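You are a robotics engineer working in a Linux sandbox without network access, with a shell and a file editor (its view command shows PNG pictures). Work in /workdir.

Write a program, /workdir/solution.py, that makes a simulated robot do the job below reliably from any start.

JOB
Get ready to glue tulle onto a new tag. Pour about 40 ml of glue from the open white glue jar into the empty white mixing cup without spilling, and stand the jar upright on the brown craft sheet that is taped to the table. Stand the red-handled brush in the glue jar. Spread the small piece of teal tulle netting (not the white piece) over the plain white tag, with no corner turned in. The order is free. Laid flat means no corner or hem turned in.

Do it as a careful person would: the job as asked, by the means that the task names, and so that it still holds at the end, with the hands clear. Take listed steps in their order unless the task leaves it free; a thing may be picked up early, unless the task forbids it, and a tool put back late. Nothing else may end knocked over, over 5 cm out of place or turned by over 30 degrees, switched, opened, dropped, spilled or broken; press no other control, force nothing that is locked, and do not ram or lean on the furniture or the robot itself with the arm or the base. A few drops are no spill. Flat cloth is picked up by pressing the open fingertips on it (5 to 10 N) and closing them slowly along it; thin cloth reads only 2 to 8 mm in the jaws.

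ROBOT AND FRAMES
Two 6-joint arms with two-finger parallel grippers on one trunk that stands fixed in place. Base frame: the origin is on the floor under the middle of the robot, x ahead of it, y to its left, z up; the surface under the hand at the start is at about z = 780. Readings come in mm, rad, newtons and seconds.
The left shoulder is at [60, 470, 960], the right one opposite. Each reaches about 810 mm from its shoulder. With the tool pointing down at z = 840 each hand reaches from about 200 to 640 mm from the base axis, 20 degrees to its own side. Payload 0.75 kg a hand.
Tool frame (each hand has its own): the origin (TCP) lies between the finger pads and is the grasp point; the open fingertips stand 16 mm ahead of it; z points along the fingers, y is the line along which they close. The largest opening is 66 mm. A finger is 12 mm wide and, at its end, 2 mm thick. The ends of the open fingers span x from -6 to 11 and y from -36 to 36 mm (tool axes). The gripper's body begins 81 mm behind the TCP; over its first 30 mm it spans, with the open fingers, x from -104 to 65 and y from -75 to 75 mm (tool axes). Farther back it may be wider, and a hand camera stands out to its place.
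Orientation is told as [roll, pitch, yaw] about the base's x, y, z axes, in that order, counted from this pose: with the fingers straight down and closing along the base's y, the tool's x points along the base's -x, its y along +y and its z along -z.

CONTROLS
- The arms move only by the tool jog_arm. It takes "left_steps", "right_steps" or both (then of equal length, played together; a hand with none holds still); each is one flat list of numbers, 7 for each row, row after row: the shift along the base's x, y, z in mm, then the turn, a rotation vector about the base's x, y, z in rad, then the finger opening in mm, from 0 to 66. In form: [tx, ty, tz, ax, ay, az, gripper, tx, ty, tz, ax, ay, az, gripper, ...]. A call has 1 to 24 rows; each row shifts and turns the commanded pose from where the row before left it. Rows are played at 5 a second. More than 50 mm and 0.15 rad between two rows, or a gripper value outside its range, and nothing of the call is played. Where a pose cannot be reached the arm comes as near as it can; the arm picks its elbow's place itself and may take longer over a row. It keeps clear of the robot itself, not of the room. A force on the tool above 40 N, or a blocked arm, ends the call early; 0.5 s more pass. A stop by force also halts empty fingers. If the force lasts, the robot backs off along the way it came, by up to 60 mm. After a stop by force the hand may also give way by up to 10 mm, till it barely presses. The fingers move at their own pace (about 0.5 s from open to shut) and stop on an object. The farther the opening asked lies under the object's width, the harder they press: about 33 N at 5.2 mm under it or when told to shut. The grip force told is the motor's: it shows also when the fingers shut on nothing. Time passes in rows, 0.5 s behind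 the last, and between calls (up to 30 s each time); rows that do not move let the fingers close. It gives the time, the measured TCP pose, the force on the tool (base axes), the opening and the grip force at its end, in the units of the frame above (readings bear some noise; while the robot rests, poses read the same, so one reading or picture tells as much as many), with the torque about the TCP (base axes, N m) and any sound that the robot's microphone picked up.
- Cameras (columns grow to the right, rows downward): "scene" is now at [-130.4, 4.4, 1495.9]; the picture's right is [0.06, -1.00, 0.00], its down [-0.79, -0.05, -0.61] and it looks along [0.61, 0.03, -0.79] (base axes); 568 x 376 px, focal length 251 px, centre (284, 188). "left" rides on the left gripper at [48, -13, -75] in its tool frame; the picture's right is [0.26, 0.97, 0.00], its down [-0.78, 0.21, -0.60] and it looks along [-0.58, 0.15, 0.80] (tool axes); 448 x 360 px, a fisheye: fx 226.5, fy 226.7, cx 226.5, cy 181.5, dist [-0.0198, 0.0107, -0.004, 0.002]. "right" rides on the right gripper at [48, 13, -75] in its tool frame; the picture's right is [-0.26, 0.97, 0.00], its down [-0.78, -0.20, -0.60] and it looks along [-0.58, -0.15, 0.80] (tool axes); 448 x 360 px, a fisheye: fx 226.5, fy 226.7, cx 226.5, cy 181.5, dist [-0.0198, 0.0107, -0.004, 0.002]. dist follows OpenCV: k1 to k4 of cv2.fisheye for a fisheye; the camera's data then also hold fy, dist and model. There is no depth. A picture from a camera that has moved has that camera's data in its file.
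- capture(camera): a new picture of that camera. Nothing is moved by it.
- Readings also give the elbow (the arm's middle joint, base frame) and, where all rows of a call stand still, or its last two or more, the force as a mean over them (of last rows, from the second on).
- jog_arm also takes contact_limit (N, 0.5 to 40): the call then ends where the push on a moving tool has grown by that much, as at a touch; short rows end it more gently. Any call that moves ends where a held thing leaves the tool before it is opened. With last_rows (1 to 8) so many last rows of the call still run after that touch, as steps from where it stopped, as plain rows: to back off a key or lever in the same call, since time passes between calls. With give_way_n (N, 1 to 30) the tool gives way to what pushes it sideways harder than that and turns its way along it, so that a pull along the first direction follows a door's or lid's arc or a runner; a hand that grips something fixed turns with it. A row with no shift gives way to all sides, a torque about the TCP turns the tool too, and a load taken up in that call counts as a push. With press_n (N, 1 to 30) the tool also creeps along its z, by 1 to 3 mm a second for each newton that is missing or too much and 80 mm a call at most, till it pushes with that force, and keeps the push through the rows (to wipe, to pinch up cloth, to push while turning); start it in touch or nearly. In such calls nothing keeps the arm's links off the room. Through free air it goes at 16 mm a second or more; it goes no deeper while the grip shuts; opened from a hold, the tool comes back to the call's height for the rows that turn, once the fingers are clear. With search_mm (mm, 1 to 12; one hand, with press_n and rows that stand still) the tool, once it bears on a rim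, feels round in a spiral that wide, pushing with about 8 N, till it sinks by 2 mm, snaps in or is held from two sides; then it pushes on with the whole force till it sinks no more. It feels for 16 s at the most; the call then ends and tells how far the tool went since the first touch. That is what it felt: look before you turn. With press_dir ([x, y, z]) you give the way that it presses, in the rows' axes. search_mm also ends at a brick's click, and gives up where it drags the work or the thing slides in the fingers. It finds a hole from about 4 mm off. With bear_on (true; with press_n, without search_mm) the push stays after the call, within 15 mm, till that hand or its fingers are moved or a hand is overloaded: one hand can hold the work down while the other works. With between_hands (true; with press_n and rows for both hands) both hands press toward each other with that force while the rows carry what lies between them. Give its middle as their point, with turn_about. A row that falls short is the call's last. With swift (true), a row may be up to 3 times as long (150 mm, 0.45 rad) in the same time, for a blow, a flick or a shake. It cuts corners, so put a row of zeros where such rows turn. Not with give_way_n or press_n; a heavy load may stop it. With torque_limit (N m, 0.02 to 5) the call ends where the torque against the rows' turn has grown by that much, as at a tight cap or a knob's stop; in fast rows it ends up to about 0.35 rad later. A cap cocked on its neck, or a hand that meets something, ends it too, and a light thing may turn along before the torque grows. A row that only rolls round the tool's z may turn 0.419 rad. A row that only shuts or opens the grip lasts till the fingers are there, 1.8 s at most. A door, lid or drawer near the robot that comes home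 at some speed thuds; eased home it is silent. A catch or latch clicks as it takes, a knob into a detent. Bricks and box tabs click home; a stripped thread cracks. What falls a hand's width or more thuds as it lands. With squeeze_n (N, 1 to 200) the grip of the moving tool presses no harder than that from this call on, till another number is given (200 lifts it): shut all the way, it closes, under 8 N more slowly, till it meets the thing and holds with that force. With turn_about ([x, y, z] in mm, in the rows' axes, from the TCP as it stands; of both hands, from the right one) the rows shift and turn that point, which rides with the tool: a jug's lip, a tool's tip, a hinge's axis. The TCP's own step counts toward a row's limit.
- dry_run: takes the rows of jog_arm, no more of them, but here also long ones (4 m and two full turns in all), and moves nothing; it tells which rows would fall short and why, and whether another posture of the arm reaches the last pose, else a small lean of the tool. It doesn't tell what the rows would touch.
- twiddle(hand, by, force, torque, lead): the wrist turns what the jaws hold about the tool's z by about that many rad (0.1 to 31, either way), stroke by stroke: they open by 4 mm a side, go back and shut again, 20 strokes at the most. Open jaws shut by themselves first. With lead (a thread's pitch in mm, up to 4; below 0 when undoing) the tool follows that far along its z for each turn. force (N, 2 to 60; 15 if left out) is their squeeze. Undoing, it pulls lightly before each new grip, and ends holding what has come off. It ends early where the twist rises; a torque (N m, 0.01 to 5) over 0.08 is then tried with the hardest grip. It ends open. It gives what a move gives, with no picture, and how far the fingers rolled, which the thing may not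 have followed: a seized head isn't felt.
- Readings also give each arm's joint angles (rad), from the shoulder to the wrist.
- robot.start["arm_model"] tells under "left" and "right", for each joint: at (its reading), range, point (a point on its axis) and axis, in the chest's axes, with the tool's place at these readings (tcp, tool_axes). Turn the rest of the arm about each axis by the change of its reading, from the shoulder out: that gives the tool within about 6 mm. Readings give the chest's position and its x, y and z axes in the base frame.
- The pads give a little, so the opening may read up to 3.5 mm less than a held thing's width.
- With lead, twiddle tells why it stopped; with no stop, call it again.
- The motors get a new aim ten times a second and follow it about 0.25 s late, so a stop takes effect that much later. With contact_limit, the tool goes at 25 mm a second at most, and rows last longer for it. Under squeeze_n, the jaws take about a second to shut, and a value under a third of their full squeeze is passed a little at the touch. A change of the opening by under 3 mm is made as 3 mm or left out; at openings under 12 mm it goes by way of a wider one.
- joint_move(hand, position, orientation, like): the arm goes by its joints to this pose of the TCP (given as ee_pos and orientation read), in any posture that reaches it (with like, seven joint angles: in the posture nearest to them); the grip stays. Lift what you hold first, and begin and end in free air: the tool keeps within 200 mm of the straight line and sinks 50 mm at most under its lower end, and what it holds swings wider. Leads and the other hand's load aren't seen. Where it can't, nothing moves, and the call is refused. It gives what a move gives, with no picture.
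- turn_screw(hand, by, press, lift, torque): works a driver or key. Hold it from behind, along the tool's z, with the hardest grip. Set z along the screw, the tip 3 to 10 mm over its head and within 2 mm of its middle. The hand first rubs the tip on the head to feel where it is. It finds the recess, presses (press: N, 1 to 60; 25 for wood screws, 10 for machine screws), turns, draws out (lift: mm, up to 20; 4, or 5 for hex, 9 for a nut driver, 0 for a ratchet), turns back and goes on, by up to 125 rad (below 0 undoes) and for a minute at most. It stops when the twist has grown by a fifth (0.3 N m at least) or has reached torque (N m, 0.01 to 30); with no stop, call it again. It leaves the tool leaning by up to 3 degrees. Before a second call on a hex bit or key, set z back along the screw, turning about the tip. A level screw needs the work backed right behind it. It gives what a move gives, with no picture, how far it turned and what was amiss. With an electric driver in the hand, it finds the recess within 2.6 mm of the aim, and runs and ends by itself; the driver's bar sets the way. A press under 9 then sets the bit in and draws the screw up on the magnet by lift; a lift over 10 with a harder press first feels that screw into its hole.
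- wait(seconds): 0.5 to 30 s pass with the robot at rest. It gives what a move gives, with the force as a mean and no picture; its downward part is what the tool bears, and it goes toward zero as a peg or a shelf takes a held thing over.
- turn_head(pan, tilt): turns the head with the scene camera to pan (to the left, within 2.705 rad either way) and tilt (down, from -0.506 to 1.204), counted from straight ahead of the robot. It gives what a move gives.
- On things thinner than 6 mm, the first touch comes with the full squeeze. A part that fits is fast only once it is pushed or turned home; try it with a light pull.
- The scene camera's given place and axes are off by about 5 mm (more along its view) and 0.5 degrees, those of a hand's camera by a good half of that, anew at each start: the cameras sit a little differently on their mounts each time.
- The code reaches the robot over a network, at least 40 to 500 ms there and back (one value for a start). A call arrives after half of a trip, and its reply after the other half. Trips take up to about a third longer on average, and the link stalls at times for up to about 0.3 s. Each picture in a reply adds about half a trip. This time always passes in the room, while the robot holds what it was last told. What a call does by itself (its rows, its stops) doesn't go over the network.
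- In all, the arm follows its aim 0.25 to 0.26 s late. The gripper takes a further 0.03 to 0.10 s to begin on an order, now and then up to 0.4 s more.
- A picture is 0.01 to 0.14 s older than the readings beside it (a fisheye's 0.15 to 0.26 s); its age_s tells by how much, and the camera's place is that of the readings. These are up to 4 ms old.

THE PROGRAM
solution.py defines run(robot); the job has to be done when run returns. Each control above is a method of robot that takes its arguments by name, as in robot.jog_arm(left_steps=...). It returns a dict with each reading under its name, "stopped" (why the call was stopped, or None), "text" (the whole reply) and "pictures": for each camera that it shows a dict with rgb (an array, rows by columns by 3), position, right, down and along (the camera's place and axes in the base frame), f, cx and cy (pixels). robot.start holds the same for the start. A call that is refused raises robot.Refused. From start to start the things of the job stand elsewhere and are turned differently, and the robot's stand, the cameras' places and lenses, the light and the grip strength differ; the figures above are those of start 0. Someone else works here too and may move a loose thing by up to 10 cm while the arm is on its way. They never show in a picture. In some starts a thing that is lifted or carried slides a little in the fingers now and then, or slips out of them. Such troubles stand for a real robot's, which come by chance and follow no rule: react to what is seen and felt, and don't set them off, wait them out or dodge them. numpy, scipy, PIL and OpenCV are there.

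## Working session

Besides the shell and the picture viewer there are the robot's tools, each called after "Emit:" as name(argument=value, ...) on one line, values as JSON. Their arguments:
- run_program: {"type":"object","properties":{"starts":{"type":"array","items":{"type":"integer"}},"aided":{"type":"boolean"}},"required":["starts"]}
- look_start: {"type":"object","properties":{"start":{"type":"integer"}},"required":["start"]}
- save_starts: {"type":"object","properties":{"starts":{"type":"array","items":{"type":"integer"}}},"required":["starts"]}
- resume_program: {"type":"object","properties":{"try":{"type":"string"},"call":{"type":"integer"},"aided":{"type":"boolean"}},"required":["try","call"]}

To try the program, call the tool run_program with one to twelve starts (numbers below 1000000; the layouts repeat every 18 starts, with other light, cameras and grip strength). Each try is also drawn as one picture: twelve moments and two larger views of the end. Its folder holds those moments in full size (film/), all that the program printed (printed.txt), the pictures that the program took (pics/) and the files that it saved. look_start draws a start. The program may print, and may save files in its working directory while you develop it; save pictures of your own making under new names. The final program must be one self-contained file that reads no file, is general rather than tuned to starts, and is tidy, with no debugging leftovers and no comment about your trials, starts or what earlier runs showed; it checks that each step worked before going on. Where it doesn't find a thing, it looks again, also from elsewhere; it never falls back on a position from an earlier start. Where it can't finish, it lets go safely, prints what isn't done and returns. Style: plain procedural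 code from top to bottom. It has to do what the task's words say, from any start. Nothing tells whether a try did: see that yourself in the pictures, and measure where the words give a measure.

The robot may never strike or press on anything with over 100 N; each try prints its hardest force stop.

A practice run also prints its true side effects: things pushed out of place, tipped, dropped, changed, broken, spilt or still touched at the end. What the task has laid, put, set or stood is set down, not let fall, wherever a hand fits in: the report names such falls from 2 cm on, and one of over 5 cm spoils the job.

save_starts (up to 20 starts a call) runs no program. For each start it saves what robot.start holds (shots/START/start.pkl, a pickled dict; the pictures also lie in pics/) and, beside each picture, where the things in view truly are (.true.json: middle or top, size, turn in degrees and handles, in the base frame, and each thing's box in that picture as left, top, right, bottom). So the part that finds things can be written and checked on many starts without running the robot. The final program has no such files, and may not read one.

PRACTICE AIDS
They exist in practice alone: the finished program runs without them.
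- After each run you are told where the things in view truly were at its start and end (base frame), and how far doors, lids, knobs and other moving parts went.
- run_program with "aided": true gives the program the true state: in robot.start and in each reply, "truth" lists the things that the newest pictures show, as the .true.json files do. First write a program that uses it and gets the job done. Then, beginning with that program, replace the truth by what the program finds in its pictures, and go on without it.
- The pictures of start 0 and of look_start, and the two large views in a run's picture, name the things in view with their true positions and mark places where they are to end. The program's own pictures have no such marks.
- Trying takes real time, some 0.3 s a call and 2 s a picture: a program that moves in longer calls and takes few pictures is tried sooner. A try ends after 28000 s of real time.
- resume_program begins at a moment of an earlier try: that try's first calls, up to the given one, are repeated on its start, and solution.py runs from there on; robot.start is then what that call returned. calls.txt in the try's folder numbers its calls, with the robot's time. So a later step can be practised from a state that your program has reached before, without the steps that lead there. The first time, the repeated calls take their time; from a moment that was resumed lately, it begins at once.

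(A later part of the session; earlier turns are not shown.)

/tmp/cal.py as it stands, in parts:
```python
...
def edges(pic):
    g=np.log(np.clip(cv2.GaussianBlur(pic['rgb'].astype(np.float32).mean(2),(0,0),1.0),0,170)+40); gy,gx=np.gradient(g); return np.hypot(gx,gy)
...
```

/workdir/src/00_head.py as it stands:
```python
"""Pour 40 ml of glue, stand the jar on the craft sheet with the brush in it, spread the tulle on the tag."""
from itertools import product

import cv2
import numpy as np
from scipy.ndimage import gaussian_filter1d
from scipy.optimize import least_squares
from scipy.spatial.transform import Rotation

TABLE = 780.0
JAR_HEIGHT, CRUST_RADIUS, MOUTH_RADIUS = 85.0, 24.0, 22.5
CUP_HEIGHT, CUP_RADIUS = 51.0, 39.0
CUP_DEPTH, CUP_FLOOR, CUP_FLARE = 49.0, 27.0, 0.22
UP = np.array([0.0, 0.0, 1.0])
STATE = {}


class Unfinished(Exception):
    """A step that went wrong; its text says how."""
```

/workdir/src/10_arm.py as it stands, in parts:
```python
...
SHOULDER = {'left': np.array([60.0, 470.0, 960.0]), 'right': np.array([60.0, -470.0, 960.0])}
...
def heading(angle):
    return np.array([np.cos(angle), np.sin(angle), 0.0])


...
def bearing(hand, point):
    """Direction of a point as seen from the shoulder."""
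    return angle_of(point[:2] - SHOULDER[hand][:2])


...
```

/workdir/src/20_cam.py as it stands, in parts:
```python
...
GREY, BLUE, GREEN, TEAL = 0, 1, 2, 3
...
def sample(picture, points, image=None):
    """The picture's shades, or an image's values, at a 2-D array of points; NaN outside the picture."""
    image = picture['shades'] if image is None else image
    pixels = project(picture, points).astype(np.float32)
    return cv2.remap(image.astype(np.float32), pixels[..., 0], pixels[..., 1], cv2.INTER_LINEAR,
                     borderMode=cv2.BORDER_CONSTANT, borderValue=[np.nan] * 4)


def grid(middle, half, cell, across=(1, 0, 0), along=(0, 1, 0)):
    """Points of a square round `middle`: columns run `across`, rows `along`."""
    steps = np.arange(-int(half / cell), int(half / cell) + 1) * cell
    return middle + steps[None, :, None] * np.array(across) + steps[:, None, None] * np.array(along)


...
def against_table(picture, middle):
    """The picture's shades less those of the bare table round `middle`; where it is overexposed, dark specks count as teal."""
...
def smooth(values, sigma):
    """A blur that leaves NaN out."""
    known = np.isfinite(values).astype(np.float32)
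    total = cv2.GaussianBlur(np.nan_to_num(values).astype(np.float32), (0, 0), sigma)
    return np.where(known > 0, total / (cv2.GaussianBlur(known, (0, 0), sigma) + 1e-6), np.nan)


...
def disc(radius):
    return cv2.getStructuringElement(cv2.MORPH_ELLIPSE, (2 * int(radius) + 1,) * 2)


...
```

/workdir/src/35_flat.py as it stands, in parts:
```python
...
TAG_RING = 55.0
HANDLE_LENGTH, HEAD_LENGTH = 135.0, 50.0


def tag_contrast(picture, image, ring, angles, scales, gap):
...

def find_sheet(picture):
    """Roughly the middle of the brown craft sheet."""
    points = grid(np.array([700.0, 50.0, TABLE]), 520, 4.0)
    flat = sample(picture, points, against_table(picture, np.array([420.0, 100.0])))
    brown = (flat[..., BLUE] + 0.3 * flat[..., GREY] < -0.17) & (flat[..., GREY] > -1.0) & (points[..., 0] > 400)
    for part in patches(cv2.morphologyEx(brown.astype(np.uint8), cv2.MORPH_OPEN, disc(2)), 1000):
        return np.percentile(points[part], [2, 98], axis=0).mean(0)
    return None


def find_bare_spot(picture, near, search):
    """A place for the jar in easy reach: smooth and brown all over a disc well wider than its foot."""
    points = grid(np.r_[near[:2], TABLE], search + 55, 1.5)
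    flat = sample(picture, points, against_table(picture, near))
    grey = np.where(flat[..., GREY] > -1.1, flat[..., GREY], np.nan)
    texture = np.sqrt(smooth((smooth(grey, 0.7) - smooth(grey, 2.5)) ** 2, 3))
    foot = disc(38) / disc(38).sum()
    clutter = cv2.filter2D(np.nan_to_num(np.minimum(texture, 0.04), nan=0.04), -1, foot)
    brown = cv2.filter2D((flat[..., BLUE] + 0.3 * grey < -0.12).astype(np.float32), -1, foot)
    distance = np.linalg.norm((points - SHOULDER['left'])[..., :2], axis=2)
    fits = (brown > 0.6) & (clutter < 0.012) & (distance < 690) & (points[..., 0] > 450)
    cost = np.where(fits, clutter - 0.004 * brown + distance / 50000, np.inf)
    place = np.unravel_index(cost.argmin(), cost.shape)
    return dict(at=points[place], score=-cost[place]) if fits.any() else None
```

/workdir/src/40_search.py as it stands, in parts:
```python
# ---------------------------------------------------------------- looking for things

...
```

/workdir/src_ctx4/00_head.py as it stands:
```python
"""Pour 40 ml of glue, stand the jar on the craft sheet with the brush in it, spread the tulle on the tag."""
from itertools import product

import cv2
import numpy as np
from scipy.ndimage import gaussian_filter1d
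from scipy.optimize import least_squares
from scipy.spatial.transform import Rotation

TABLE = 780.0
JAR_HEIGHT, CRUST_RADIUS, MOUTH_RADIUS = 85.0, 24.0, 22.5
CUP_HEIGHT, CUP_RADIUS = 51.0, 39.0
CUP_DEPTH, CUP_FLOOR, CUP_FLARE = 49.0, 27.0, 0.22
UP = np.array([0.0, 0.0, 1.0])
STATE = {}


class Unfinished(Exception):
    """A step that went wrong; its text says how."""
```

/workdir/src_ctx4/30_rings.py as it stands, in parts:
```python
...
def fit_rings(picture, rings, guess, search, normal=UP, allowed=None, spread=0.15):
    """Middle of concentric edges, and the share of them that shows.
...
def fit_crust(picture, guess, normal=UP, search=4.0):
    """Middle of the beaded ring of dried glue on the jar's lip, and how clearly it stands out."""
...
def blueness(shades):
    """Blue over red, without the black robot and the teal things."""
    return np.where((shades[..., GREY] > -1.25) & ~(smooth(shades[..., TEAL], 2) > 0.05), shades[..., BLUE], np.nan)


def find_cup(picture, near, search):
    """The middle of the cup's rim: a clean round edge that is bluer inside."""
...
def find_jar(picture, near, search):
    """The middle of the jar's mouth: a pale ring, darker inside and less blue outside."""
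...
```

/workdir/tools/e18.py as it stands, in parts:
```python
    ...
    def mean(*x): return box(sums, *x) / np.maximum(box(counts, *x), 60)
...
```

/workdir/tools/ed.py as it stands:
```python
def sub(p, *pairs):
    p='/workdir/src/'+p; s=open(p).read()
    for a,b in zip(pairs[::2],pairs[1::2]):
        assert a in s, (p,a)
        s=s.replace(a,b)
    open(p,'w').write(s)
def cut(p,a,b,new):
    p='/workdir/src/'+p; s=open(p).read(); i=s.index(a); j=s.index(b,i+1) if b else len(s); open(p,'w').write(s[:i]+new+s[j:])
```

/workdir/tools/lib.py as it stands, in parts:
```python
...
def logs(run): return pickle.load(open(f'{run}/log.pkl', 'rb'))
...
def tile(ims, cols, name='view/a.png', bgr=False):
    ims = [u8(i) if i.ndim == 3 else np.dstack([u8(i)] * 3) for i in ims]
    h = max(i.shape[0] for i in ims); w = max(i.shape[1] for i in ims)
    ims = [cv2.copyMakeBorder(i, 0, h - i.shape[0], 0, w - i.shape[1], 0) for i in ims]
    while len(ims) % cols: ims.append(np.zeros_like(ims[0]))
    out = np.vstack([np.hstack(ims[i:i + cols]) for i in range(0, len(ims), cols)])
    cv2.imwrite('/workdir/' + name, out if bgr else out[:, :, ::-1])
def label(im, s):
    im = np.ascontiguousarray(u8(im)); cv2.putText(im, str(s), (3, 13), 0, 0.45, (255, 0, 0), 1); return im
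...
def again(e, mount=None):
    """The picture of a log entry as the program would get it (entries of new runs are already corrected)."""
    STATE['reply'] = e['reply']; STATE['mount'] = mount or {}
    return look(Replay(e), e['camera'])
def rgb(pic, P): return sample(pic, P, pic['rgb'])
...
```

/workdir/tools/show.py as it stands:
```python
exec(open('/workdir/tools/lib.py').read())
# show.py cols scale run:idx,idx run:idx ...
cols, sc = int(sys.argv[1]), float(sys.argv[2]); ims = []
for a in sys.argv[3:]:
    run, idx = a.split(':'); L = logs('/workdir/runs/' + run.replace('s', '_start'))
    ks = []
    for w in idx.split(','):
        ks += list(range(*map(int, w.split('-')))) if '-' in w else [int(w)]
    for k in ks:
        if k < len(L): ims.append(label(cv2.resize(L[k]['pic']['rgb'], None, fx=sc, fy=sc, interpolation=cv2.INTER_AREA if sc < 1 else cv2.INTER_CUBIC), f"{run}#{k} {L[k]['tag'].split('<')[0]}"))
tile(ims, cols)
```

View /workdir/view/a.png

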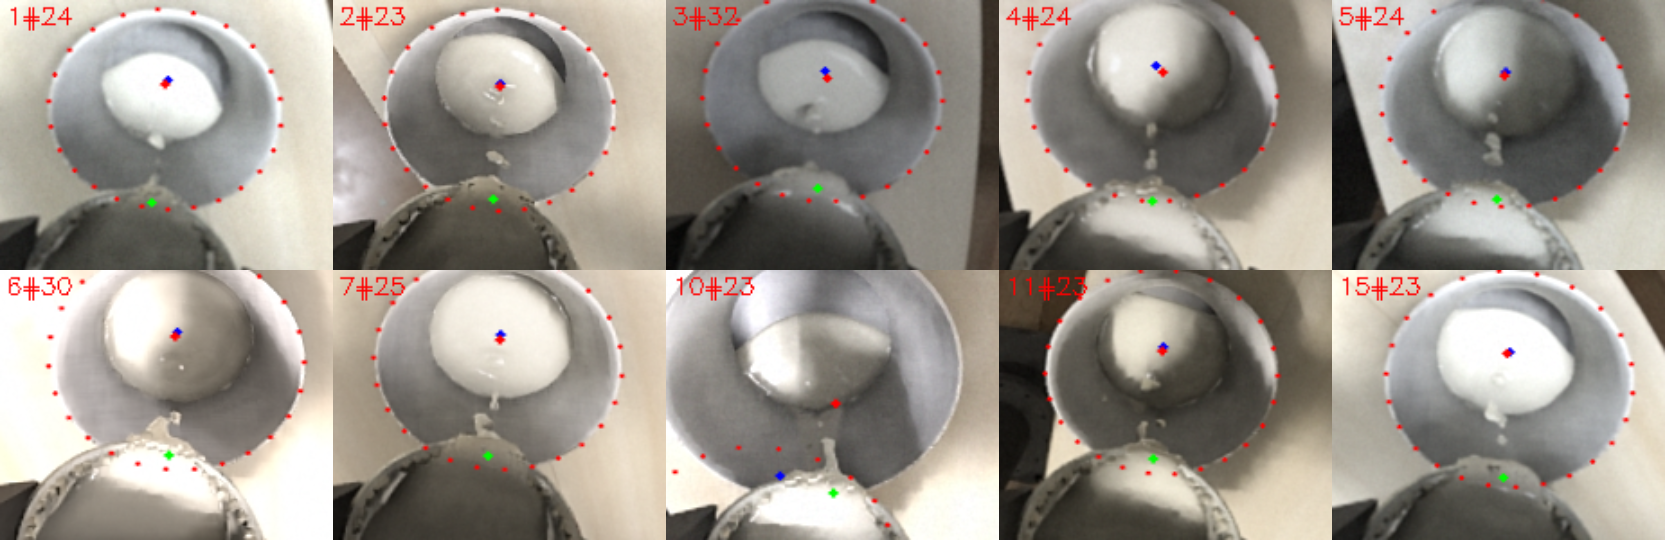

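```bash
cd /workdir; for s in 1 2 3 4 5 6 7 10 11 15; do echo "== $s"; grep -E "jar shut" runs/024_start$s/dev.txt; grep -E " grip " runs/024_start$s/dev.txt | sed -E 's/^([0-9]+)s#[0-9]+ +grip/\1/; s/J\[[^]]*\] tilt/t/' | awk 'NR==1||NR==3||NR==4||NR%7==0{printf "%s | ",$0} END{print $0}'; grep -E "pressed|jar down|JAR|notice bare" runs/024_start$s/dev.txt | cut -c1-90 | sed -E 's/^([0-9]+)s#[0-9]+ +//' | tr '\n' ';'; echo; done
```

```text
== 1
62s#11 jar shut 55.4 [31.5] [-0.91 1.00 -5.4]
72 [1.80 -0.46 -2.30] 0.28 53.2 t 4 | 76 [1.76 -0.39 -1.91] 0.27 53.2 t 20 | 80 [2.88 -0.73 -3.5] 0.23 53.2 t 42 | 87 [2.58 -0.68 -3.4] 0.22 53.2 t 46 | 106 [2.49 -0.71 -3.2] 0.21 53.2 t 42 | 130 [2.66 -0.36 -3.3] 0.15 53.1 t 72 | 154 [1.12 -0.23 -10.4] 0.27 52.9 t 5
notice bare spot ([578.0 188.6 780.0], -0.02) err[-112.0 118.6];pressed [1.48 -1.16 -9.0] [2.80 -1.10 7.3];jar down J[586.0 192.0 824.0] tilt 2;JAR J[583.0 193.0 823.0] tilt 0;
== 2
52s#11 jar shut 53.6 [32.6] [-2.16 1.07 -3.7]
57 [1.91 1.58 3.7] 0.27 53.6 t 2 | 61 [2.36 1.37 3.9] 0.28 53.6 t 22 | 64 [3.2 0.95 2.12] 0.23 53.6 t 46 | 70 [2.81 1.31 2.10] 0.24 53.6 t 50 | 86 [3.1 1.02 2.30] 0.24 53.6 t 45 | 103 [1.93 1.52 3.9] 0.28 53.6 t 1 | 110 [3.1 1.89 3.7] 0.26 53.6 t 1
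notice bare spot ([618.8 174.1 780.0], -0.02) err[-121.2 104.1];pressed [2.94 -2.98 6.7] [7.1 -1.80 7.9];jar down J[616.0 165.0 824.0] tilt 3;JAR J[613.0 167.0 823.0] tilt 0;
== 3
74s#20 jar shut 53.7 [32.6] [-1.33 0.34 -1.99]
81 [2.08 -1.14 1.98] 0.31 53.7 t 0 | 84 [1.81 -0.64 2.11] 0.30 53.7 t 22 | 87 [3.2 -0.97 1.03] 0.25 53.7 t 45 | 93 [3.1 -1.06 1.04] 0.24 53.7 t 50 | 108 [2.76 -1.00 1.34] 0.25 53.7 t 44 | 125 [2.18 -0.63 2.16] 0.32 53.7 t 1 | 135 [1.69 -0.56 1.54] 0.23 53.7 t 2
notice bare spot ([577.4 77.7 780.0], -0.02) err[-112.6 107.7];pressed [0.86 -2.56 -6.2] [3.1 -1.80 7.0];jar down J[581.0 75.0 823.0] tilt 0;JAR J[578.0 76.0 823.0] tilt 0;
== 4
61s#11 jar shut 53.3 [32.3] [-1.15 -0.41 -4.2]
67 [0.20 -1.11 0.54] 0.27 53.0 t 2 | 72 [0.03 -0.82 0.77] 0.24 53.0 t 21 | 76 [0.09 -1.06 1.00] 0.24 53.0 t 45 | 83 [0.02 -0.74 1.08] 0.23 53.0 t 49 | 104 [-0.56 -1.21 0.49] 0.26 53.0 t 44 | 129 [-0.32 -0.85 1.01] 0.26 53.0 t 3 | 138 [0.40 -0.78 0.47] 0.31 53.0 t 2
notice bare spot ([625.9 172.7 780.0], -0.02) err[-114.1 102.7];pressed [1.44 -0.50 -4.5] [-2.20 2.60 7.1];jar down J[630.0 173.0 824.0] tilt 2;JAR J[627.0 174.0 823.0] tilt 0;
== 5
56s#11 jar shut 53.8 [24.1] [-1.64 -1.24 -4.1]
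63 [1.79 1.33 3.6] 0.28 53.8 t 0 | 67 [1.59 1.45 4.1] 0.22 53.5 t 22 | 70 [1.53 1.46 4.8] 0.25 53.5 t 46 | 77 [1.36 1.55 4.4] 0.24 53.5 t 50 | 95 [1.35 1.05 4.3] 0.23 53.5 t 46 | 118 [1.12 1.41 2.98] 0.25 53.2 t 7 | 127 [0.84 1.93 -8.5] 0.28 53.0 t 6
notice bare spot ([635.1 225.4 780.0], -0.02) err[-104.9 105.4];pressed [1.31 -0.95 -2.13] [2.90 -2.80 7.3];jar down J[637.0 226.0 823.0] tilt 0;JAR J[634.0 227.0 823.0] tilt 0;
== 6
88s#17 jar shut 54.5 [32.6] [-0.23 2.19 -4.6]
94 [0.96 0.66 3.7] 0.31 53.6 t 3 | 98 [1.08 1.01 3.8] 0.29 53.6 t 24 | 101 [1.38 0.93 3.7] 0.31 53.6 t 47 | 109 [1.34 0.96 3.8] 0.29 53.6 t 51 | 128 [0.97 0.64 3.2] 0.29 53.6 t 46 | 152 [1.04 0.93 3.8] 0.31 53.6 t 4 | 163 [1.04 0.99 3.5] 0.27 53.4 t 3
notice bare spot None ;notice bare spot None ;notice bare spot None ;notice bare spot None ;notice bare spot None ;notice bare spot ([457.5 481.0 780.0], -0.01) err[-232.5 411.0];notice bare spot ([451.5 589.0 780.0], -0.01) err[-238.5 519.0];pressed [0.44 1.72 -2.50] [0.30 -0.50 7.6];jar down J[455.0 586.0 824.0] tilt 3;JAR J[449.0 584.0 822.0] tilt 0;
== 7
53s#12 jar shut 55.3 [20.4] [-1.01 1.31 -3.8]
60 [1.05 0.96 5.6] 0.31 54.2 t 1 | 63 [1.41 0.87 4.6] 0.31 54.2 t 23 | 66 [2.33 1.01 3.5] 0.26 54.2 t 46 | 72 [2.49 1.00 3.5] 0.26 54.2 t 50 | 88 [2.15 0.96 3.2] 0.25 54.2 t 45 | 108 [1.18 1.10 4.9] 0.31 54.2 t 1 | 115 [1.24 1.83 4.5] 0.28 54.2 t 2
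notice bare spot ([595.2 177.7 780.0], -0.02) err[-94.8 107.7];notice bare spot ([577.2 177.7 780.0], -0.02) err[-112.8 107.7];pressed [2.56 -1.25 -4.4] [6.2 -1.70 8.9];jar down J[580.0 176.0 823.0] tilt 1;JAR J[577.0 177.0 823.0] tilt 0;
== 10
50s#11 jar shut 53.1 [32.8] [-0.84 0.78 -4.5]
56 [0.39 -0.92 4.8] 0.28 53.1 t 0 | 60 [0.16 -0.74 4.8] 0.25 53.1 t 22 | 63 [0.44 -0.66 4.5] 0.28 53.1 t 45 | 68 [0.40 -0.87 5.1] 0.24 53.1 t 50 | 84 [0.34 -0.86 4.5] 0.31 53.1 t 45 | 105 [0.14 -1.11 4.1] 0.28 52.9 t 44 | 126 [0.37 -0.87 4.7] 0.29 52.9 t 0 | 135 [0.84 -0.71 4.5] 0.32 52.9 t 2
notice bare spot ([589.8 180.4 780.0], -0.02) err[-100.2 110.4];pressed [1.63 -1.18 -0.26] [-1.10 2.10 7.2];jar down J[589.0 177.0 823.0] tilt 1;JAR J[586.0 178.0 823.0] tilt 0;
== 11
45s#11 jar shut 54.9 [21.4] [-1.10 0.64 -4.9]
52 [1.18 -0.66 4.6] 0.26 54.3 t 2 | 56 [1.39 -0.75 4.2] 0.25 54.3 t 23 | 58 [1.57 -0.55 4.0] 0.25 54.2 t 47 | 64 [2.03 -0.78 4.0] 0.22 54.2 t 51 | 80 [1.70 -0.34 2.48] 0.25 54.2 t 46 | 101 [1.86 -0.25 1.44] 0.25 54.0 t 46 | 119 [1.41 -2.26 4.2] 0.35 53.9 t 3
notice bare spot ([573.0 71.8 780.0], -0.02) err[-117.0 101.8];pressed [2.31 -0.79 -5.7] [3.0 -4.1 7.8];jar down J[575.0 71.0 823.0] tilt 1;JAR J[574.0 73.0 823.0] tilt 0;
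== 15
50s#11 jar shut 54.7 [20.7] [0.15 0.75 -4.6]
56 [-0.01 0.72 6.0] 0.32 54.0 t 1 | 59 [-0.12 0.89 5.8] 0.30 54.0 t 23 | 62 [0.83 0.52 4.4] 0.25 54.0 t 46 | 68 [0.76 0.55 4.4] 0.23 54.0 t 50 | 83 [0.49 0.71 4.8] 0.24 54.0 t 45 | 100 [-0.18 0.84 5.9] 0.32 53.6 t 1 | 108 [-0.44 1.59 5.2] 0.26 53.6 t 1
notice bare spot ([591.7 178.2 780.0], -0.02) err[-98.3 108.2];pressed [0.37 -1.21 -4.4] [2.40 -0.40 8.4];jar down J[592.0 176.0 823.0] tilt 0;JAR J[589.0 178.0 823.0] tilt 0;
```

```bash
cd /workdir; python3 tools/show.py 4 1 024s6:0,6,7,8,9,11 024s10:6 024s3:6; grep -n "notice\|survey" runs/024_start3/dev.txt | cut -c1-110 | head -30
```

```text
2:26s#5   survey jar [479.5 421.0 876.4] 1.19 err[-3.5 -1.05]
3:26s#5   survey cup [305.1 336.6 842.1] 0.30 err[5.1 -6.4]
4:26s#5   survey tag [353.7 182.3 783.4] 0.60 err[0.68 0.31]
5:26s#5   survey brush [255.7 -188.7 741.0] 1.00 err[-32.3 -33.7]
6:26s#5   survey tulle [440.4 -151.9 782.0] 1.04 err[0.38 -0.93]
7:30s#6   notice bare spot ([577.4 77.7 780.0], -0.02) err[-112.6 107.7]
8:34s#7   notice cup ([300.1 347.6 838.0], 0.31) err[0.14 4.6]
9:37s#8   notice jar None 
10:40s#9   notice jar ([476.0 424.5 879.8], 0.95) err[-7.0 2.50]
11:42s#10   notice jar None 
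12:44s#11   notice jar None 
13:47s#12   notice jar ([475.8 430.2 879.7], 1.01) err[-7.2 8.2]
14:49s#13   notice jar None 
15:51s#14   notice jar ([480.7 421.3 887.1], 1.01) err[-2.33 -0.66]
16:54s#15   notice jar None 
17:56s#16   notice jar ([473.9 421.8 876.9], 0.89) err[-9.1 -0.20]
18:59s#17   notice jar ([481.8 426.0 875.8], 1.23) err[-1.20 4.0]
```

View /workdir/view/a.png

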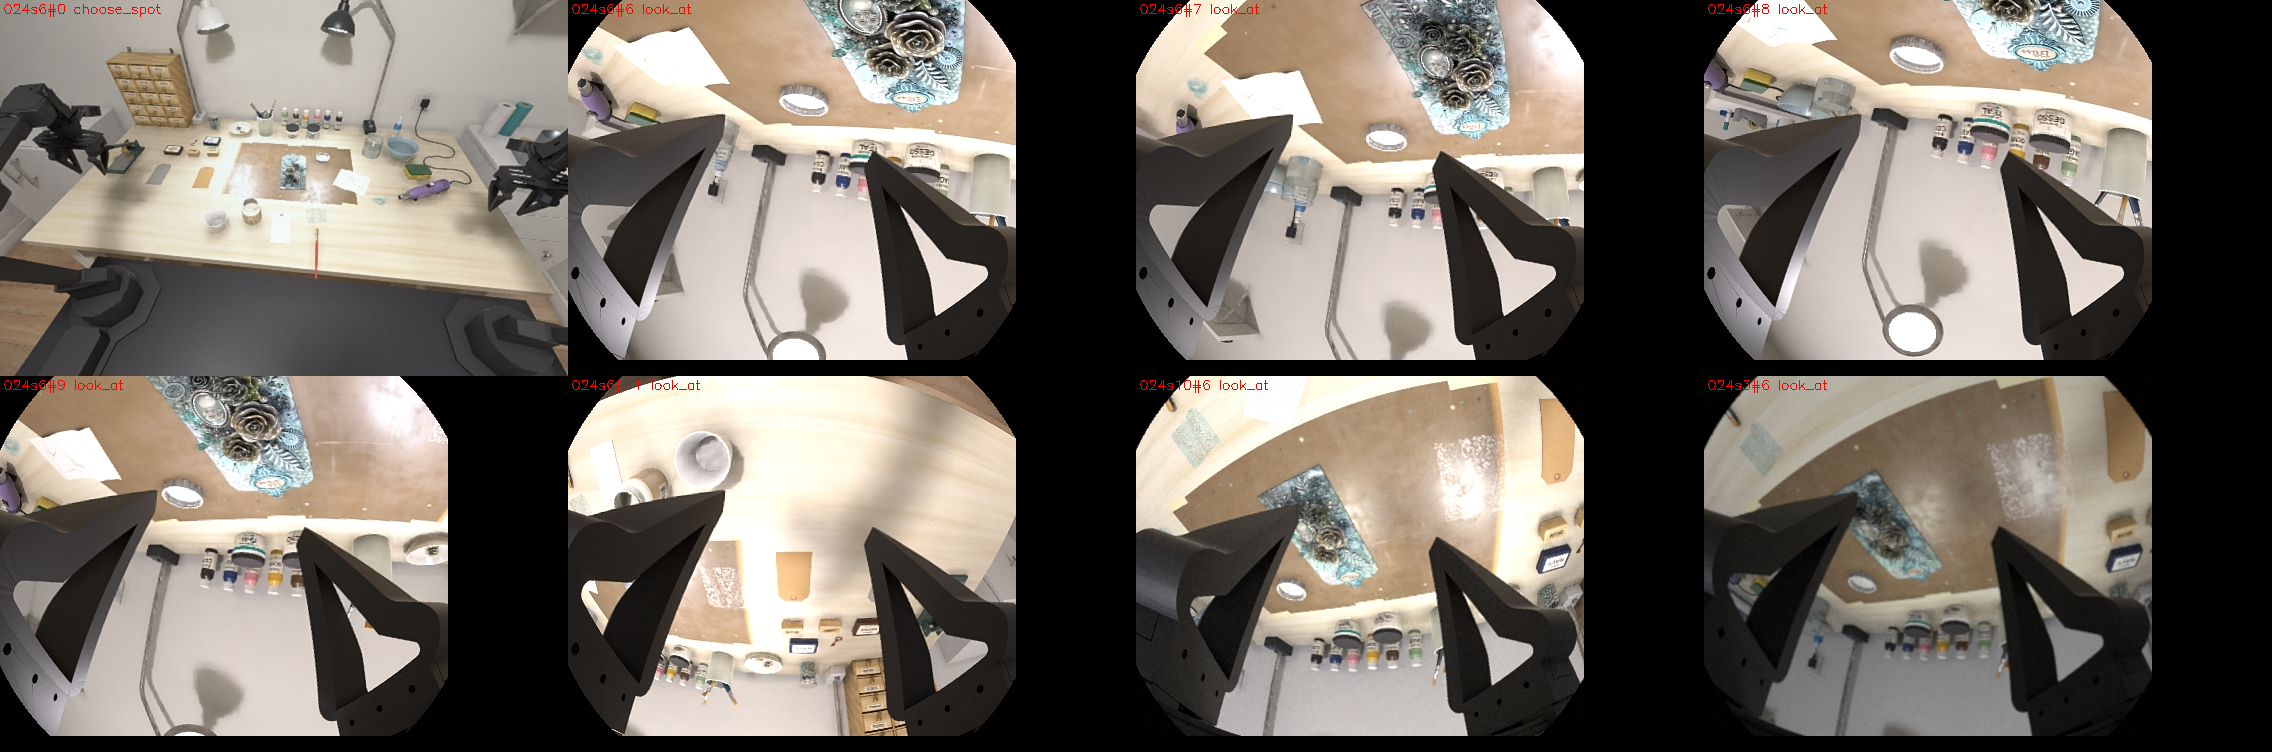

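```bash
cd /workdir; python3 - <<'E'
exec(open('tools/ed.py').read())
cut('35_flat.py','def find_sheet','def find_bare_spot','''def find_sheet(picture):
    """The middle of the craft sheet: the rectangle of its size that is the brownest against the table round it."""
    def box(values, margin):
        return cv2.boxFilter(values.astype(np.float32), -1, tuple(int(side / 4 + margin) for side in SHEET_SIZE),
                             normalize=False, borderType=cv2.BORDER_CONSTANT)

    points = grid(np.array([650.0, 50.0, TABLE]), 600, 4.0)
    flat = sample(picture, points, against_table(picture, np.array([420.0, 100.0])))
    seen = flat[..., GREY] > -1.2
    brown = seen & (flat[..., BLUE] + 0.3 * flat[..., GREY] < -0.15)
    score = box(brown, 0) / (box(seen, 0) + 300) - (box(brown, 16) - box(brown, 0)) / (box(seen, 16) - box(seen, 0) + 100)
    score[(points[..., 0] < 450) | (points[..., 0] > 850)] = 0
    note('  sheet', points.reshape(-1, 3)[score.argmax()], score.max())  # DEV
    return points.reshape(-1, 3)[score.argmax()] if score.max() > 0.3 else None


''')
sub('35_flat.py',"HANDLE_LENGTH, HEAD_LENGTH = 135.0, 50.0\n","HANDLE_LENGTH, HEAD_LENGTH = 135.0, 50.0\nSHEET_SIZE = np.array([340.0, 520.0])\n")
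E
ls shots | tr '\n' ' '; cat > /tmp/v.py <<'E'
exec(open('/workdir/tools/lib.py').read())
res=[]
def note(*a): res.append(a)
rows=pickle.load(open('/workdir/tools/layouts.pkl','rb'))
for f in sorted(glob.glob('/workdir/runs/02[04]_start*')):
    e=logs(f)[0]; s=int(f.split('start')[1])
    if e['camera']!='scene': continue
    find_sheet(again(e)); print(f[-11:], (res[-1][1]-rows[s%18]['craft sheet']['top'])[:2], round(float(res[-1][2]),2), end=' | ')
print()
for d in sorted(glob.glob('/workdir/shots/*'),key=lambda d:int(d.split('/')[-1])):
    s=int(d.split('/')[-1]); st=pickle.load(open(d+'/start.pkl','rb'))
    find_sheet(again(dict(pic=st['pictures']['scene'],reply=st,camera='scene'))); print(s, (res[-1][1]-rows[s%18]['craft sheet']['top'])[:2], round(float(res[-1][2]),2), end=' | ')
E
python3 /tmp/v.py
```

```text
0 1 10 11 12 13 14 15 16 17 2 3 4 5 6 7 8 9 /020_start0 [ -10. -638.] 0.49 | /020_start1 [ 12. -12.] 0.41 | /020_start3 [ 8. -8.] 0.46 | /020_start4 [ 26. -24.] 0.4 | /024_start1 [ 12. -12.] 0.41 | 024_start10 [ 16. -12.] 0.43 | 024_start11 [ 16. -16.] 0.38 | 024_start15 [ 12. -20.] 0.42 | /024_start2 [   6. -620.] 0.36 | /024_start3 [ 8. -8.] 0.46 | /024_start4 [ 26. -24.] 0.4 | /024_start5 [  34. -666.] 0.35 | /024_start6 [ -36. -620.] 0.47 | /024_start7 [ -24. -620.] 0.44 | 
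0 [-14.   6.] 0.47 | 1 [  -4. -600.] 0.44 | 2 [   2. -620.] 0.47 | 3 [-12.  12.] 0.39 | 4 [110.  -8.] 0.36 | 5 [38. 14.] 0.4 | 6 [16. -8.] 0.38 | 7 [ -8. 580.] 0.46 | 8 [14.  2.] 0.42 | 9 [10. -4.] 0.45 | 10 [8. 4.] 0.42 | 11 [ 16. -16.] 0.41 | 12 [ 88. 680.] 0.41 | 13 [12.  8.] 0.41 | 14 [   8. -620.] 0.46 | 15 [  0. -48.] 0.38 | 16 [  16. -666.] 0.4 | 17 [ 30. -52.] 0.42 | 
```

```bash
cd /workdir; cat > /tmp/v.py <<'E'
exec(open('/workdir/tools/lib.py').read())
ims=[]
for f in ('020_start0','024_start2','024_start6','024_start5','024_start11'):
    pic=again(logs('runs/'+f)[0]); points = grid(np.array([650.0, 50.0, TABLE]), 600, 4.0)[:,60:-60]
    flat = sample(pic, points, against_table(pic, np.array([420.0, 100.0])))
    ims+= [label(rgb(pic,points),f), 200+200*flat[...,GREY], 128+500*flat[...,BLUE], 128+1500*flat[...,GREEN]]
tile(ims,10)
E
python3 /tmp/v.py
```

```text
(no output)
```

View /workdir/view/a.png

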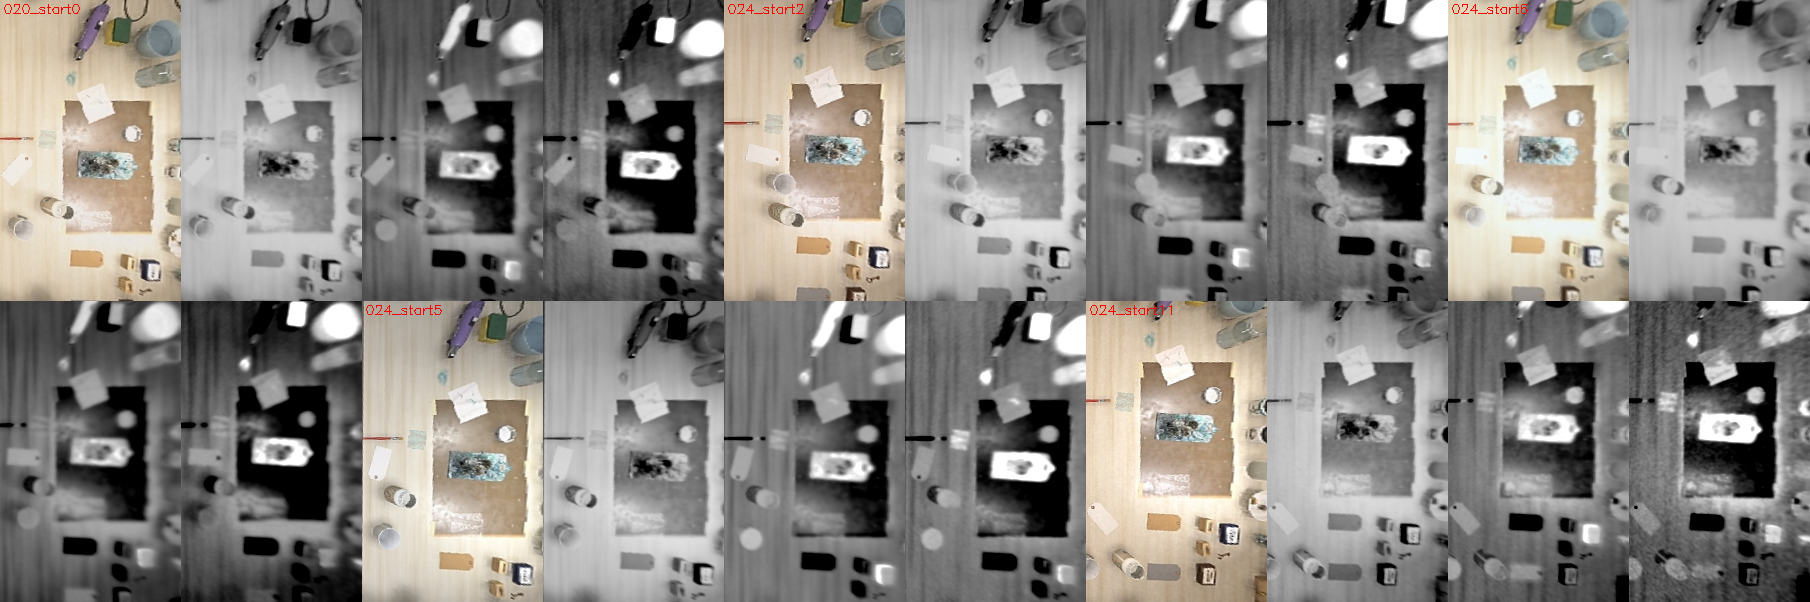

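```bash
cd /workdir; python3 - <<'E'
exec(open('tools/ed.py').read())
cut('35_flat.py','def find_sheet','# ---------------------------------------------------------------- looking' if False else None,'''def find_sheet(picture):
    """The middle of the craft sheet: the rectangle of its size whose four edges are most clearly redder inside."""
    points = grid(np.array([650.0, 50.0, TABLE]), 600, 4.0)
    flat = sample(picture, points)
    slope_y, slope_x = (np.tanh(np.nan_to_num(g) / 0.01) for g in np.gradient(smooth(flat[..., GREEN] + 0.1 * flat[..., GREY], 1.5)))
    right, top = np.zeros((2, *(SHEET_SIZE[::-1] // 8 * 2 + 1).astype(int)))
    right[:, -1], top[-1] = 1, 1
    score = (cv2.filter2D(slope_x, -1, right - right[:, ::-1], borderType=cv2.BORDER_CONSTANT)
             + cv2.filter2D(slope_y, -1, top - top[::-1], borderType=cv2.BORDER_CONSTANT)) / (SHEET_SIZE.sum() / 2)
    note('  sheet', points.reshape(-1, 3)[score.argmax()], score.max())  # DEV
    return points.reshape(-1, 3)[score.argmax()] if score.max() > 0.4 else None


def find_bare_spot(picture, near, search):
    """A place for the jar on the sheet, in easy reach and smooth all over a disc wider than its foot."""
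    points = grid(np.r_[near[:2], TABLE], search + 55, 1.5)
    flat = sample(picture, points, against_table(picture, near))
    grey = np.where(flat[..., GREY] > -1.1, flat[..., GREY], np.nan)
    texture = np.sqrt(smooth((smooth(grey, 0.7) - smooth(grey, 2.5)) ** 2, 3))
    foot = disc(38) / disc(38).sum()
    clutter = cv2.filter2D(np.nan_to_num(np.minimum(texture, 0.04), nan=0.04), -1, foot)
    distance = np.linalg.norm((points - SHOULDER['left'])[..., :2], axis=2)
    inside = (np.abs(points - STATE['sheet'])[..., :2] < SHEET_SIZE / 2 - 56).all(2)
    fits = inside & (clutter < 0.012) & (distance < 690)
    cost = np.where(fits, clutter + distance / 50000, np.inf)
    place = np.unravel_index(cost.argmin(), cost.shape)
    note('  clutter', clutter[place], distance[place])  # DEV
    return dict(at=points[place], score=-cost[place]) if fits.any() else None


''')
E
cat > /tmp/v.py <<'E'
exec(open('/workdir/tools/lib.py').read())
res=[]
def note(*a): res.append(a)
rows=pickle.load(open('/workdir/tools/layouts.pkl','rb'))
for f in sorted(glob.glob('/workdir/runs/02[04]_start*')):
    L=logs(f); e=L[0]; s=int(f.split('start')[1]); T=np.array(rows[s%18]['craft sheet']['top'])
    if e['camera']!='scene': continue
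    STATE['sheet']=find_sheet(again(e)); print(f[-11:], (res[-1][1]-T)[:2], round(float(res[-1][2]),2), end=' ')
    k=[k for k,e in enumerate(L) if 'locate<pour_and' in e['tag']][0]
    g=STATE['sheet']-150*heading(bearing('left',STATE['sheet']))
    r=find_bare_spot(again(L[k]),g,150); print('spot',r and (r['at']-T)[:2], np.round(res[-1][1],4), round(res[-1][2]))
for d in sorted(glob.glob('/workdir/shots/*'),key=lambda d:int(d.split('/')[-1])):
    s=int(d.split('/')[-1]); st=pickle.load(open(d+'/start.pkl','rb'))
    find_sheet(again(dict(pic=st['pictures']['scene'],reply=st,camera='scene'))); print(s, (res[-1][1]-rows[s%18]['craft sheet']['top'])[:2], round(float(res[-1][2]),2), end=' | ')
E
python3 /tmp/v.py
```

```text
/020_start0 [-22.  -2.] 0.79 spot [-77.8  98.8] 0.0073 653
/020_start1 [8. 0.] 0.49 spot [-105.6  118.7] 0.0074 595
/020_start3 [-4.  0.] 0.69 spot [-112.2  105.6] 0.0081 651
/020_start4 [-366.  124.] 0.53 spot None 0.04 381
/024_start1 [8. 0.] 0.49 spot [-105.6  118.7] 0.0073 595
024_start10 [ 4. -4.] 0.62 spot [-100.   111.1] 0.0077 604
024_start11 [20. -4.] 0.48 spot [-92.5 102.9] 0.0084 668
024_start15 [ 0. -8.] 0.63 spot [-94.4 106.5] 0.0068 611
/024_start2 [-382.  124.] 0.54 spot None 0.04 378
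/024_start3 [-4.  0.] 0.69 spot [-112.2  107.1] 0.0082 650
/024_start4 [-366.  124.] 0.53 spot None 0.04 381
/024_start5 [-358.  126.] 0.51 spot None 0.04 342
/024_start6 [ 0. -8.] 0.66 spot None 0.04 609
/024_start7 [  4. -12.] 0.61 spot [-90.3 107.2] 0.0069 614
0 [-22.   2.] 0.56 | 1 [-324.  132.] 0.4 | 2 [-382.  128.] 0.52 | 3 [-12.   4.] 0.53 | 4 [-366.  120.] 0.49 | 5 [-358.  130.] 0.47 | 6 [ 4. -4.] 0.57 | 7 [ 0. -4.] 0.52 | 8 [-370.  122.] 0.51 | 9 [ -6. -12.] 0.71 | 10 [0. 0.] 0.51 | 11 [20. -4.] 0.5 | 12 [  4. -24.] 0.45 | 13 [4. 0.] 0.56 | 14 [20.  8.] 0.44 | 15 [-4. -8.] 0.49 | 16 [12.  6.] 0.5 | 17 [-370.  124.] 0.58 | 
```

```bash
cd /workdir; python3 - <<'E'
exec(open('tools/ed.py').read())
cut('35_flat.py','def find_sheet','def find_bare_spot','''def find_sheet(picture):
    """The middle of the craft sheet: the rectangle of its size that is redder inside along each of its edges."""
    points = grid(np.array([650.0, 50.0, TABLE]), 600, 4.0)
    flat = sample(picture, points)
    slopes = np.gradient(smooth(flat[..., GREEN] + 0.1 * flat[..., GREY], 1.5))
    cells, sides = (SHEET_SIZE[::-1] / 4).astype(int), []
    for axis, way in product((0, 1), (1, -1)):
        edge = uniform_filter1d(np.tanh(np.nan_to_num(slopes[axis]) * way / 0.01), cells[1 - axis], 1 - axis)
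        sides.append(np.roll(maximum_filter1d(edge, 5, axis), -way * (cells[axis] // 2), axis))
    score = smooth(np.min(sides, 0) + np.mean(sides, 0), 1.5) / 2
    note('  sheet', points.reshape(-1, 3)[score.argmax()], score.max(), np.where(np.linalg.norm(points-points.reshape(-1, 3)[score.argmax()],axis=2)>90,score,0).max())  # DEV
    return points.reshape(-1, 3)[score.argmax()] if score.max() > 0.4 else None


''')
sub('00_head.py','import gaussian_filter1d','import gaussian_filter1d, maximum_filter1d, uniform_filter1d')
s=open('/tmp/v.py').read().replace("round(float(res[-1][2]),2)","round(float(res[-1][2]),2), round(float(res[-1][3]),2)"); open('/tmp/v.py','w').write(s)
E
python3 /tmp/v.py
```

```text
/020_start0 [-22.  -2.] 0.74 0.49 spot [-77.8  98.8] 0.0073 653
/020_start1 [-8.  0.] 0.48 0.3 spot [-111.7  117.1] 0.0075 590
/020_start3 [-4.  0.] 0.7 0.33 spot [-112.2  105.6] 0.0081 651
/020_start4 [  6. -16.] 0.59 0.42 spot [-107.3   99.3] 0.0074 647
/024_start1 [-8.  0.] 0.48 0.3 spot [-107.2  118.6] 0.0073 594
024_start10 [ 0. -4.] 0.66 0.38 spot [-100.8  110. ] 0.0077 603
024_start11 [ 0. -8.] 0.55 0.36 spot [-113.8  101.2] 0.0077 652
024_start15 [ -4. -12.] 0.64 0.39 spot [-94.8 106.5] 0.0068 610
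/024_start2 [ -6. -12.] 0.5 0.39 spot [-119.   103.7] 0.0079 634
/024_start3 [-4.  0.] 0.7 0.33 spot [-112.2  107.1] 0.0082 650
/024_start4 [  6. -16.] 0.59 0.42 spot [-107.3  102.3] 0.0072 645
/024_start5 [18. -2.] 0.5 0.44 spot [-94.9 106. ] 0.0077 634
/024_start6 [  0. -12.] 0.68 0.4 spot None 0.04 613
/024_start7 [  4. -12.] 0.66 0.43 spot [-90.3 107.2] 0.0069 614
0 [-22. 142.] 0.44 0.39 | 1 [-92. 580.] 0.29 0.27 | 2 [-386.  128.] 0.33 0.32 | 3 [-12.   4.] 0.36 0.3 | 4 [  6. -16.] 0.34 0.33 | 5 [ 18. 310.] 0.32 0.31 | 6 [ 0. -8.] 0.52 0.35 | 7 [  4. -12.] 0.54 0.43 | 8 [ -2. -14.] 0.42 0.37 | 9 [ -6. -12.] 0.69 0.48 | 10 [-4.  0.] 0.53 0.35 | 11 [ 0. -8.] 0.57 0.34 | 12 [  8. -24.] 0.47 0.32 | 13 [-4.  0.] 0.61 0.43 | 14 [0. 0.] 0.48 0.31 | 15 [ -4. -12.] 0.54 0.38 | 16 [ 4. -2.] 0.48 0.37 | 17 [  6. -40.] 0.45 0.35 | 
```

```bash
cd /workdir; python3 - <<'E'
exec(open('tools/ed.py').read())
cut('35_flat.py','def find_sheet','def find_bare_spot','''def find_sheet(picture):
    """The middle of the craft sheet: a rectangle of its size that is redder than the table, most of all across its edges."""
    points = grid(np.array([650.0, 50.0, TABLE]), 600, 4.0)
    flat = sample(picture, points, against_table(picture, np.array([420.0, 100.0])))
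    pale = smooth(flat[..., GREEN] + 0.1 * flat[..., GREY], 1.5)
    cells, sides = (SHEET_SIZE[::-1] / 4).astype(int), []
    for axis, way in product((0, 1), (1, -1)):
        edge = uniform_filter(np.tanh(np.nan_to_num(np.gradient(pale, axis=axis)) * way / 0.01), np.where([axis, 1 - axis], cells, 1))
        sides.append(np.roll(maximum_filter1d(edge, 5, axis), -way * (cells[axis] // 2), axis))
    brown = uniform_filter(((flat[..., GREEN] < -0.04) & (flat[..., GREY] > -0.9)).astype(float), cells, mode='constant')
    score = smooth(brown * np.mean(sides, 0), 1.5)
    note('  sheet', points.reshape(-1, 3)[score.argmax()], score.max(), np.where(np.linalg.norm(points-points.reshape(-1, 3)[score.argmax()],axis=2)>90,score,0).max())  # DEV
    return points.reshape(-1, 3)[score.argmax()] if score.max() > 0.28 else None


''')
sub('00_head.py','uniform_filter1d','uniform_filter')
E
python3 /tmp/v.py
```

```text
/020_start0 [-22.  -2.] 0.52 0.3 spot [-77.8  98.8] 0.0073 653
/020_start1 [0. 0.] 0.23 0.14 Traceback (most recent call last):
  File "/tmp/v.py", line 10, in <module>
    g=STATE['sheet']-150*heading(bearing('left',STATE['sheet']))
                                 ~~~~~~~^^^^^^^^^^^^^^^^^^^^^^^
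  File "/workdir/src/10_arm.py", line 55, in bearing
    return angle_of(point[:2] - SHOULDER[hand][:2])
                    ~~~~~^^^^
TypeError: 'NoneType' object is not subscriptable
```

```bash
cd /workdir; sed -i 's/if score.max() > 0.28 else None/if score.max() > 0.15 else None/' src/35_flat.py; python3 /tmp/v.py
```

```text
/020_start0 [-22.  -2.] 0.52 0.3 spot [-77.8  98.8] 0.0073 653
/020_start1 [0. 0.] 0.23 0.14 spot [-110.1  117.9] 0.0074 591
/020_start3 [-4.  0.] 0.57 0.31 spot [-112.2  105.6] 0.0081 651
/020_start4 [ 10. -16.] 0.4 0.25 spot [-103.5  100.4] 0.0074 650
/024_start1 [0. 0.] 0.23 0.14 spot [-107.1  119.4] 0.0073 593
024_start10 [ 4. -4.] 0.46 0.25 spot [-100.   111.1] 0.0077 604
024_start11 [ 0. -4.] 0.4 0.23 spot [-112.6  101.7] 0.0078 653
024_start15 [  0. -12.] 0.42 0.24 spot [-95.5 107.6] 0.0068 609
/024_start2 [ -2. -12.] 0.36 0.23 spot [-115.2  104.9] 0.0079 637
/024_start3 [-4.  0.] 0.57 0.31 spot [-112.2  107.1] 0.0082 650
/024_start4 [ 10. -16.] 0.4 0.25 spot [-103.5  103.4] 0.0073 648
/024_start5 [22.  2.] 0.38 0.26 spot [-91.4 106.1] 0.0077 637
/024_start6 [  4. -12.] 0.5 0.26 spot None 0.04 615
/024_start7 [  4. -12.] 0.53 0.31 spot [-90.3 107.2] 0.0069 614
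0 [-22. 142.] 0.27 0.26 | 1 [  4. 252.] 0.1 0.08 | 2 [10.  8.] 0.13 0.12 | 3 [-12.   4.] 0.2 0.13 | 4 [ 10. 140.] 0.15 0.15 | 5 [ 18. 154.] 0.19 0.18 | 6 [ 4. -4.] 0.28 0.19 | 7 [  8. 288.] 0.3 0.29 | 8 [  2. -10.] 0.23 0.22 | 9 [ -6. -12.] 0.56 0.34 | 10 [-4.  0.] 0.26 0.19 | 11 [ 0. -4.] 0.42 0.23 | 12 [-316. -388.] 0.23 0.22 | 13 [-4.  0.] 0.5 0.31 | 14 [4. 0.] 0.21 0.18 | 15 [ -4. -12.] 0.21 0.15 | 16 [4. 6.] 0.21 0.2 | 17 [-366.  316.] 0.24 0.23 | 
```

```bash
cd /workdir; python3 tools/show.py 4 1 024s3:8,10,11,13; cat > /tmp/v.py <<'E'
exec(open('/workdir/tools/lib.py').read())
L=logs('runs/024_start3')
for k in (8,10,11,13,15,17):
    picture=again(L[k]); near=np.array([480.,421,876]); search=60
    shades = against_table(picture, near)
    guess = np.r_[near[:2], TABLE + JAR_HEIGHT]
    cup = find_cup(picture, near, search + 60)
    grey = np.where(smooth(shades[..., TEAL], 4) > 0.05, np.nan, shades[..., GREY])
    rings = [(grey, MOUTH_RADIUS, 0.03), (-np.clip(blueness(shades), -0.1, 0.15), 31.0, 0.01)]
    middle, score = fit_rings(picture, rings, guess, search, spread=0.1)
    m2, share = fit_rings(picture, rings[:1], middle, 5, spread=0.075)
    print(k, cup, middle, score, m2, share, fit_crust(picture,m2)[1], find_jar(picture,near,150))
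E
python3 /tmp/v.py
```

```text
8 {'at': array([490.3, 425.3, 804. ]), 'score': np.float64(0.17284664541482925)} [480.8 425.3 859.4] 0.5824824498486628 [481.1 425.9 875.9] 0.6753431827253606 0.17252612 None
10 {'at': array([492. , 424.5, 802.5]), 'score': np.float64(0.18686780929565427)} [479.7 425.4 865. ] 0.5448725358068504 [480.7 426.2 876. ] 0.6591583495918073 0.18805626 None
11 {'at': array([481.2, 426.5, 774.5]), 'score': np.float64(0.20397567987442017)} [484.4 427.4 865. ] 0.600888246747058 [484.4 426.5 879.8] 0.6427444365063251 0.11720568 None
13 {'at': array([490.9, 423.9, 808.6]), 'score': np.float64(0.16992784321308135)} [480.3 425.5 859.2] 0.5626760236144155 [479.6 426.  876.2] 0.6642237763176491 0.17354366 None
15 {'at': array([490.1, 425.1, 805. ]), 'score': np.float64(0.17329713344573974)} [480.8 425.3 859.2] 0.5880465549134554 [481.1 426.1 876.1] 0.6263826657696818 0.17133641 None
17 None [481.8 425.  859.4] 0.5392397037461025 [482.1 425.5 875.8] 0.6936800403031704 0.16608086 {'at': array([481.9, 425.5, 875.8]), 'score': np.float64(1.2231201123086877)}
```

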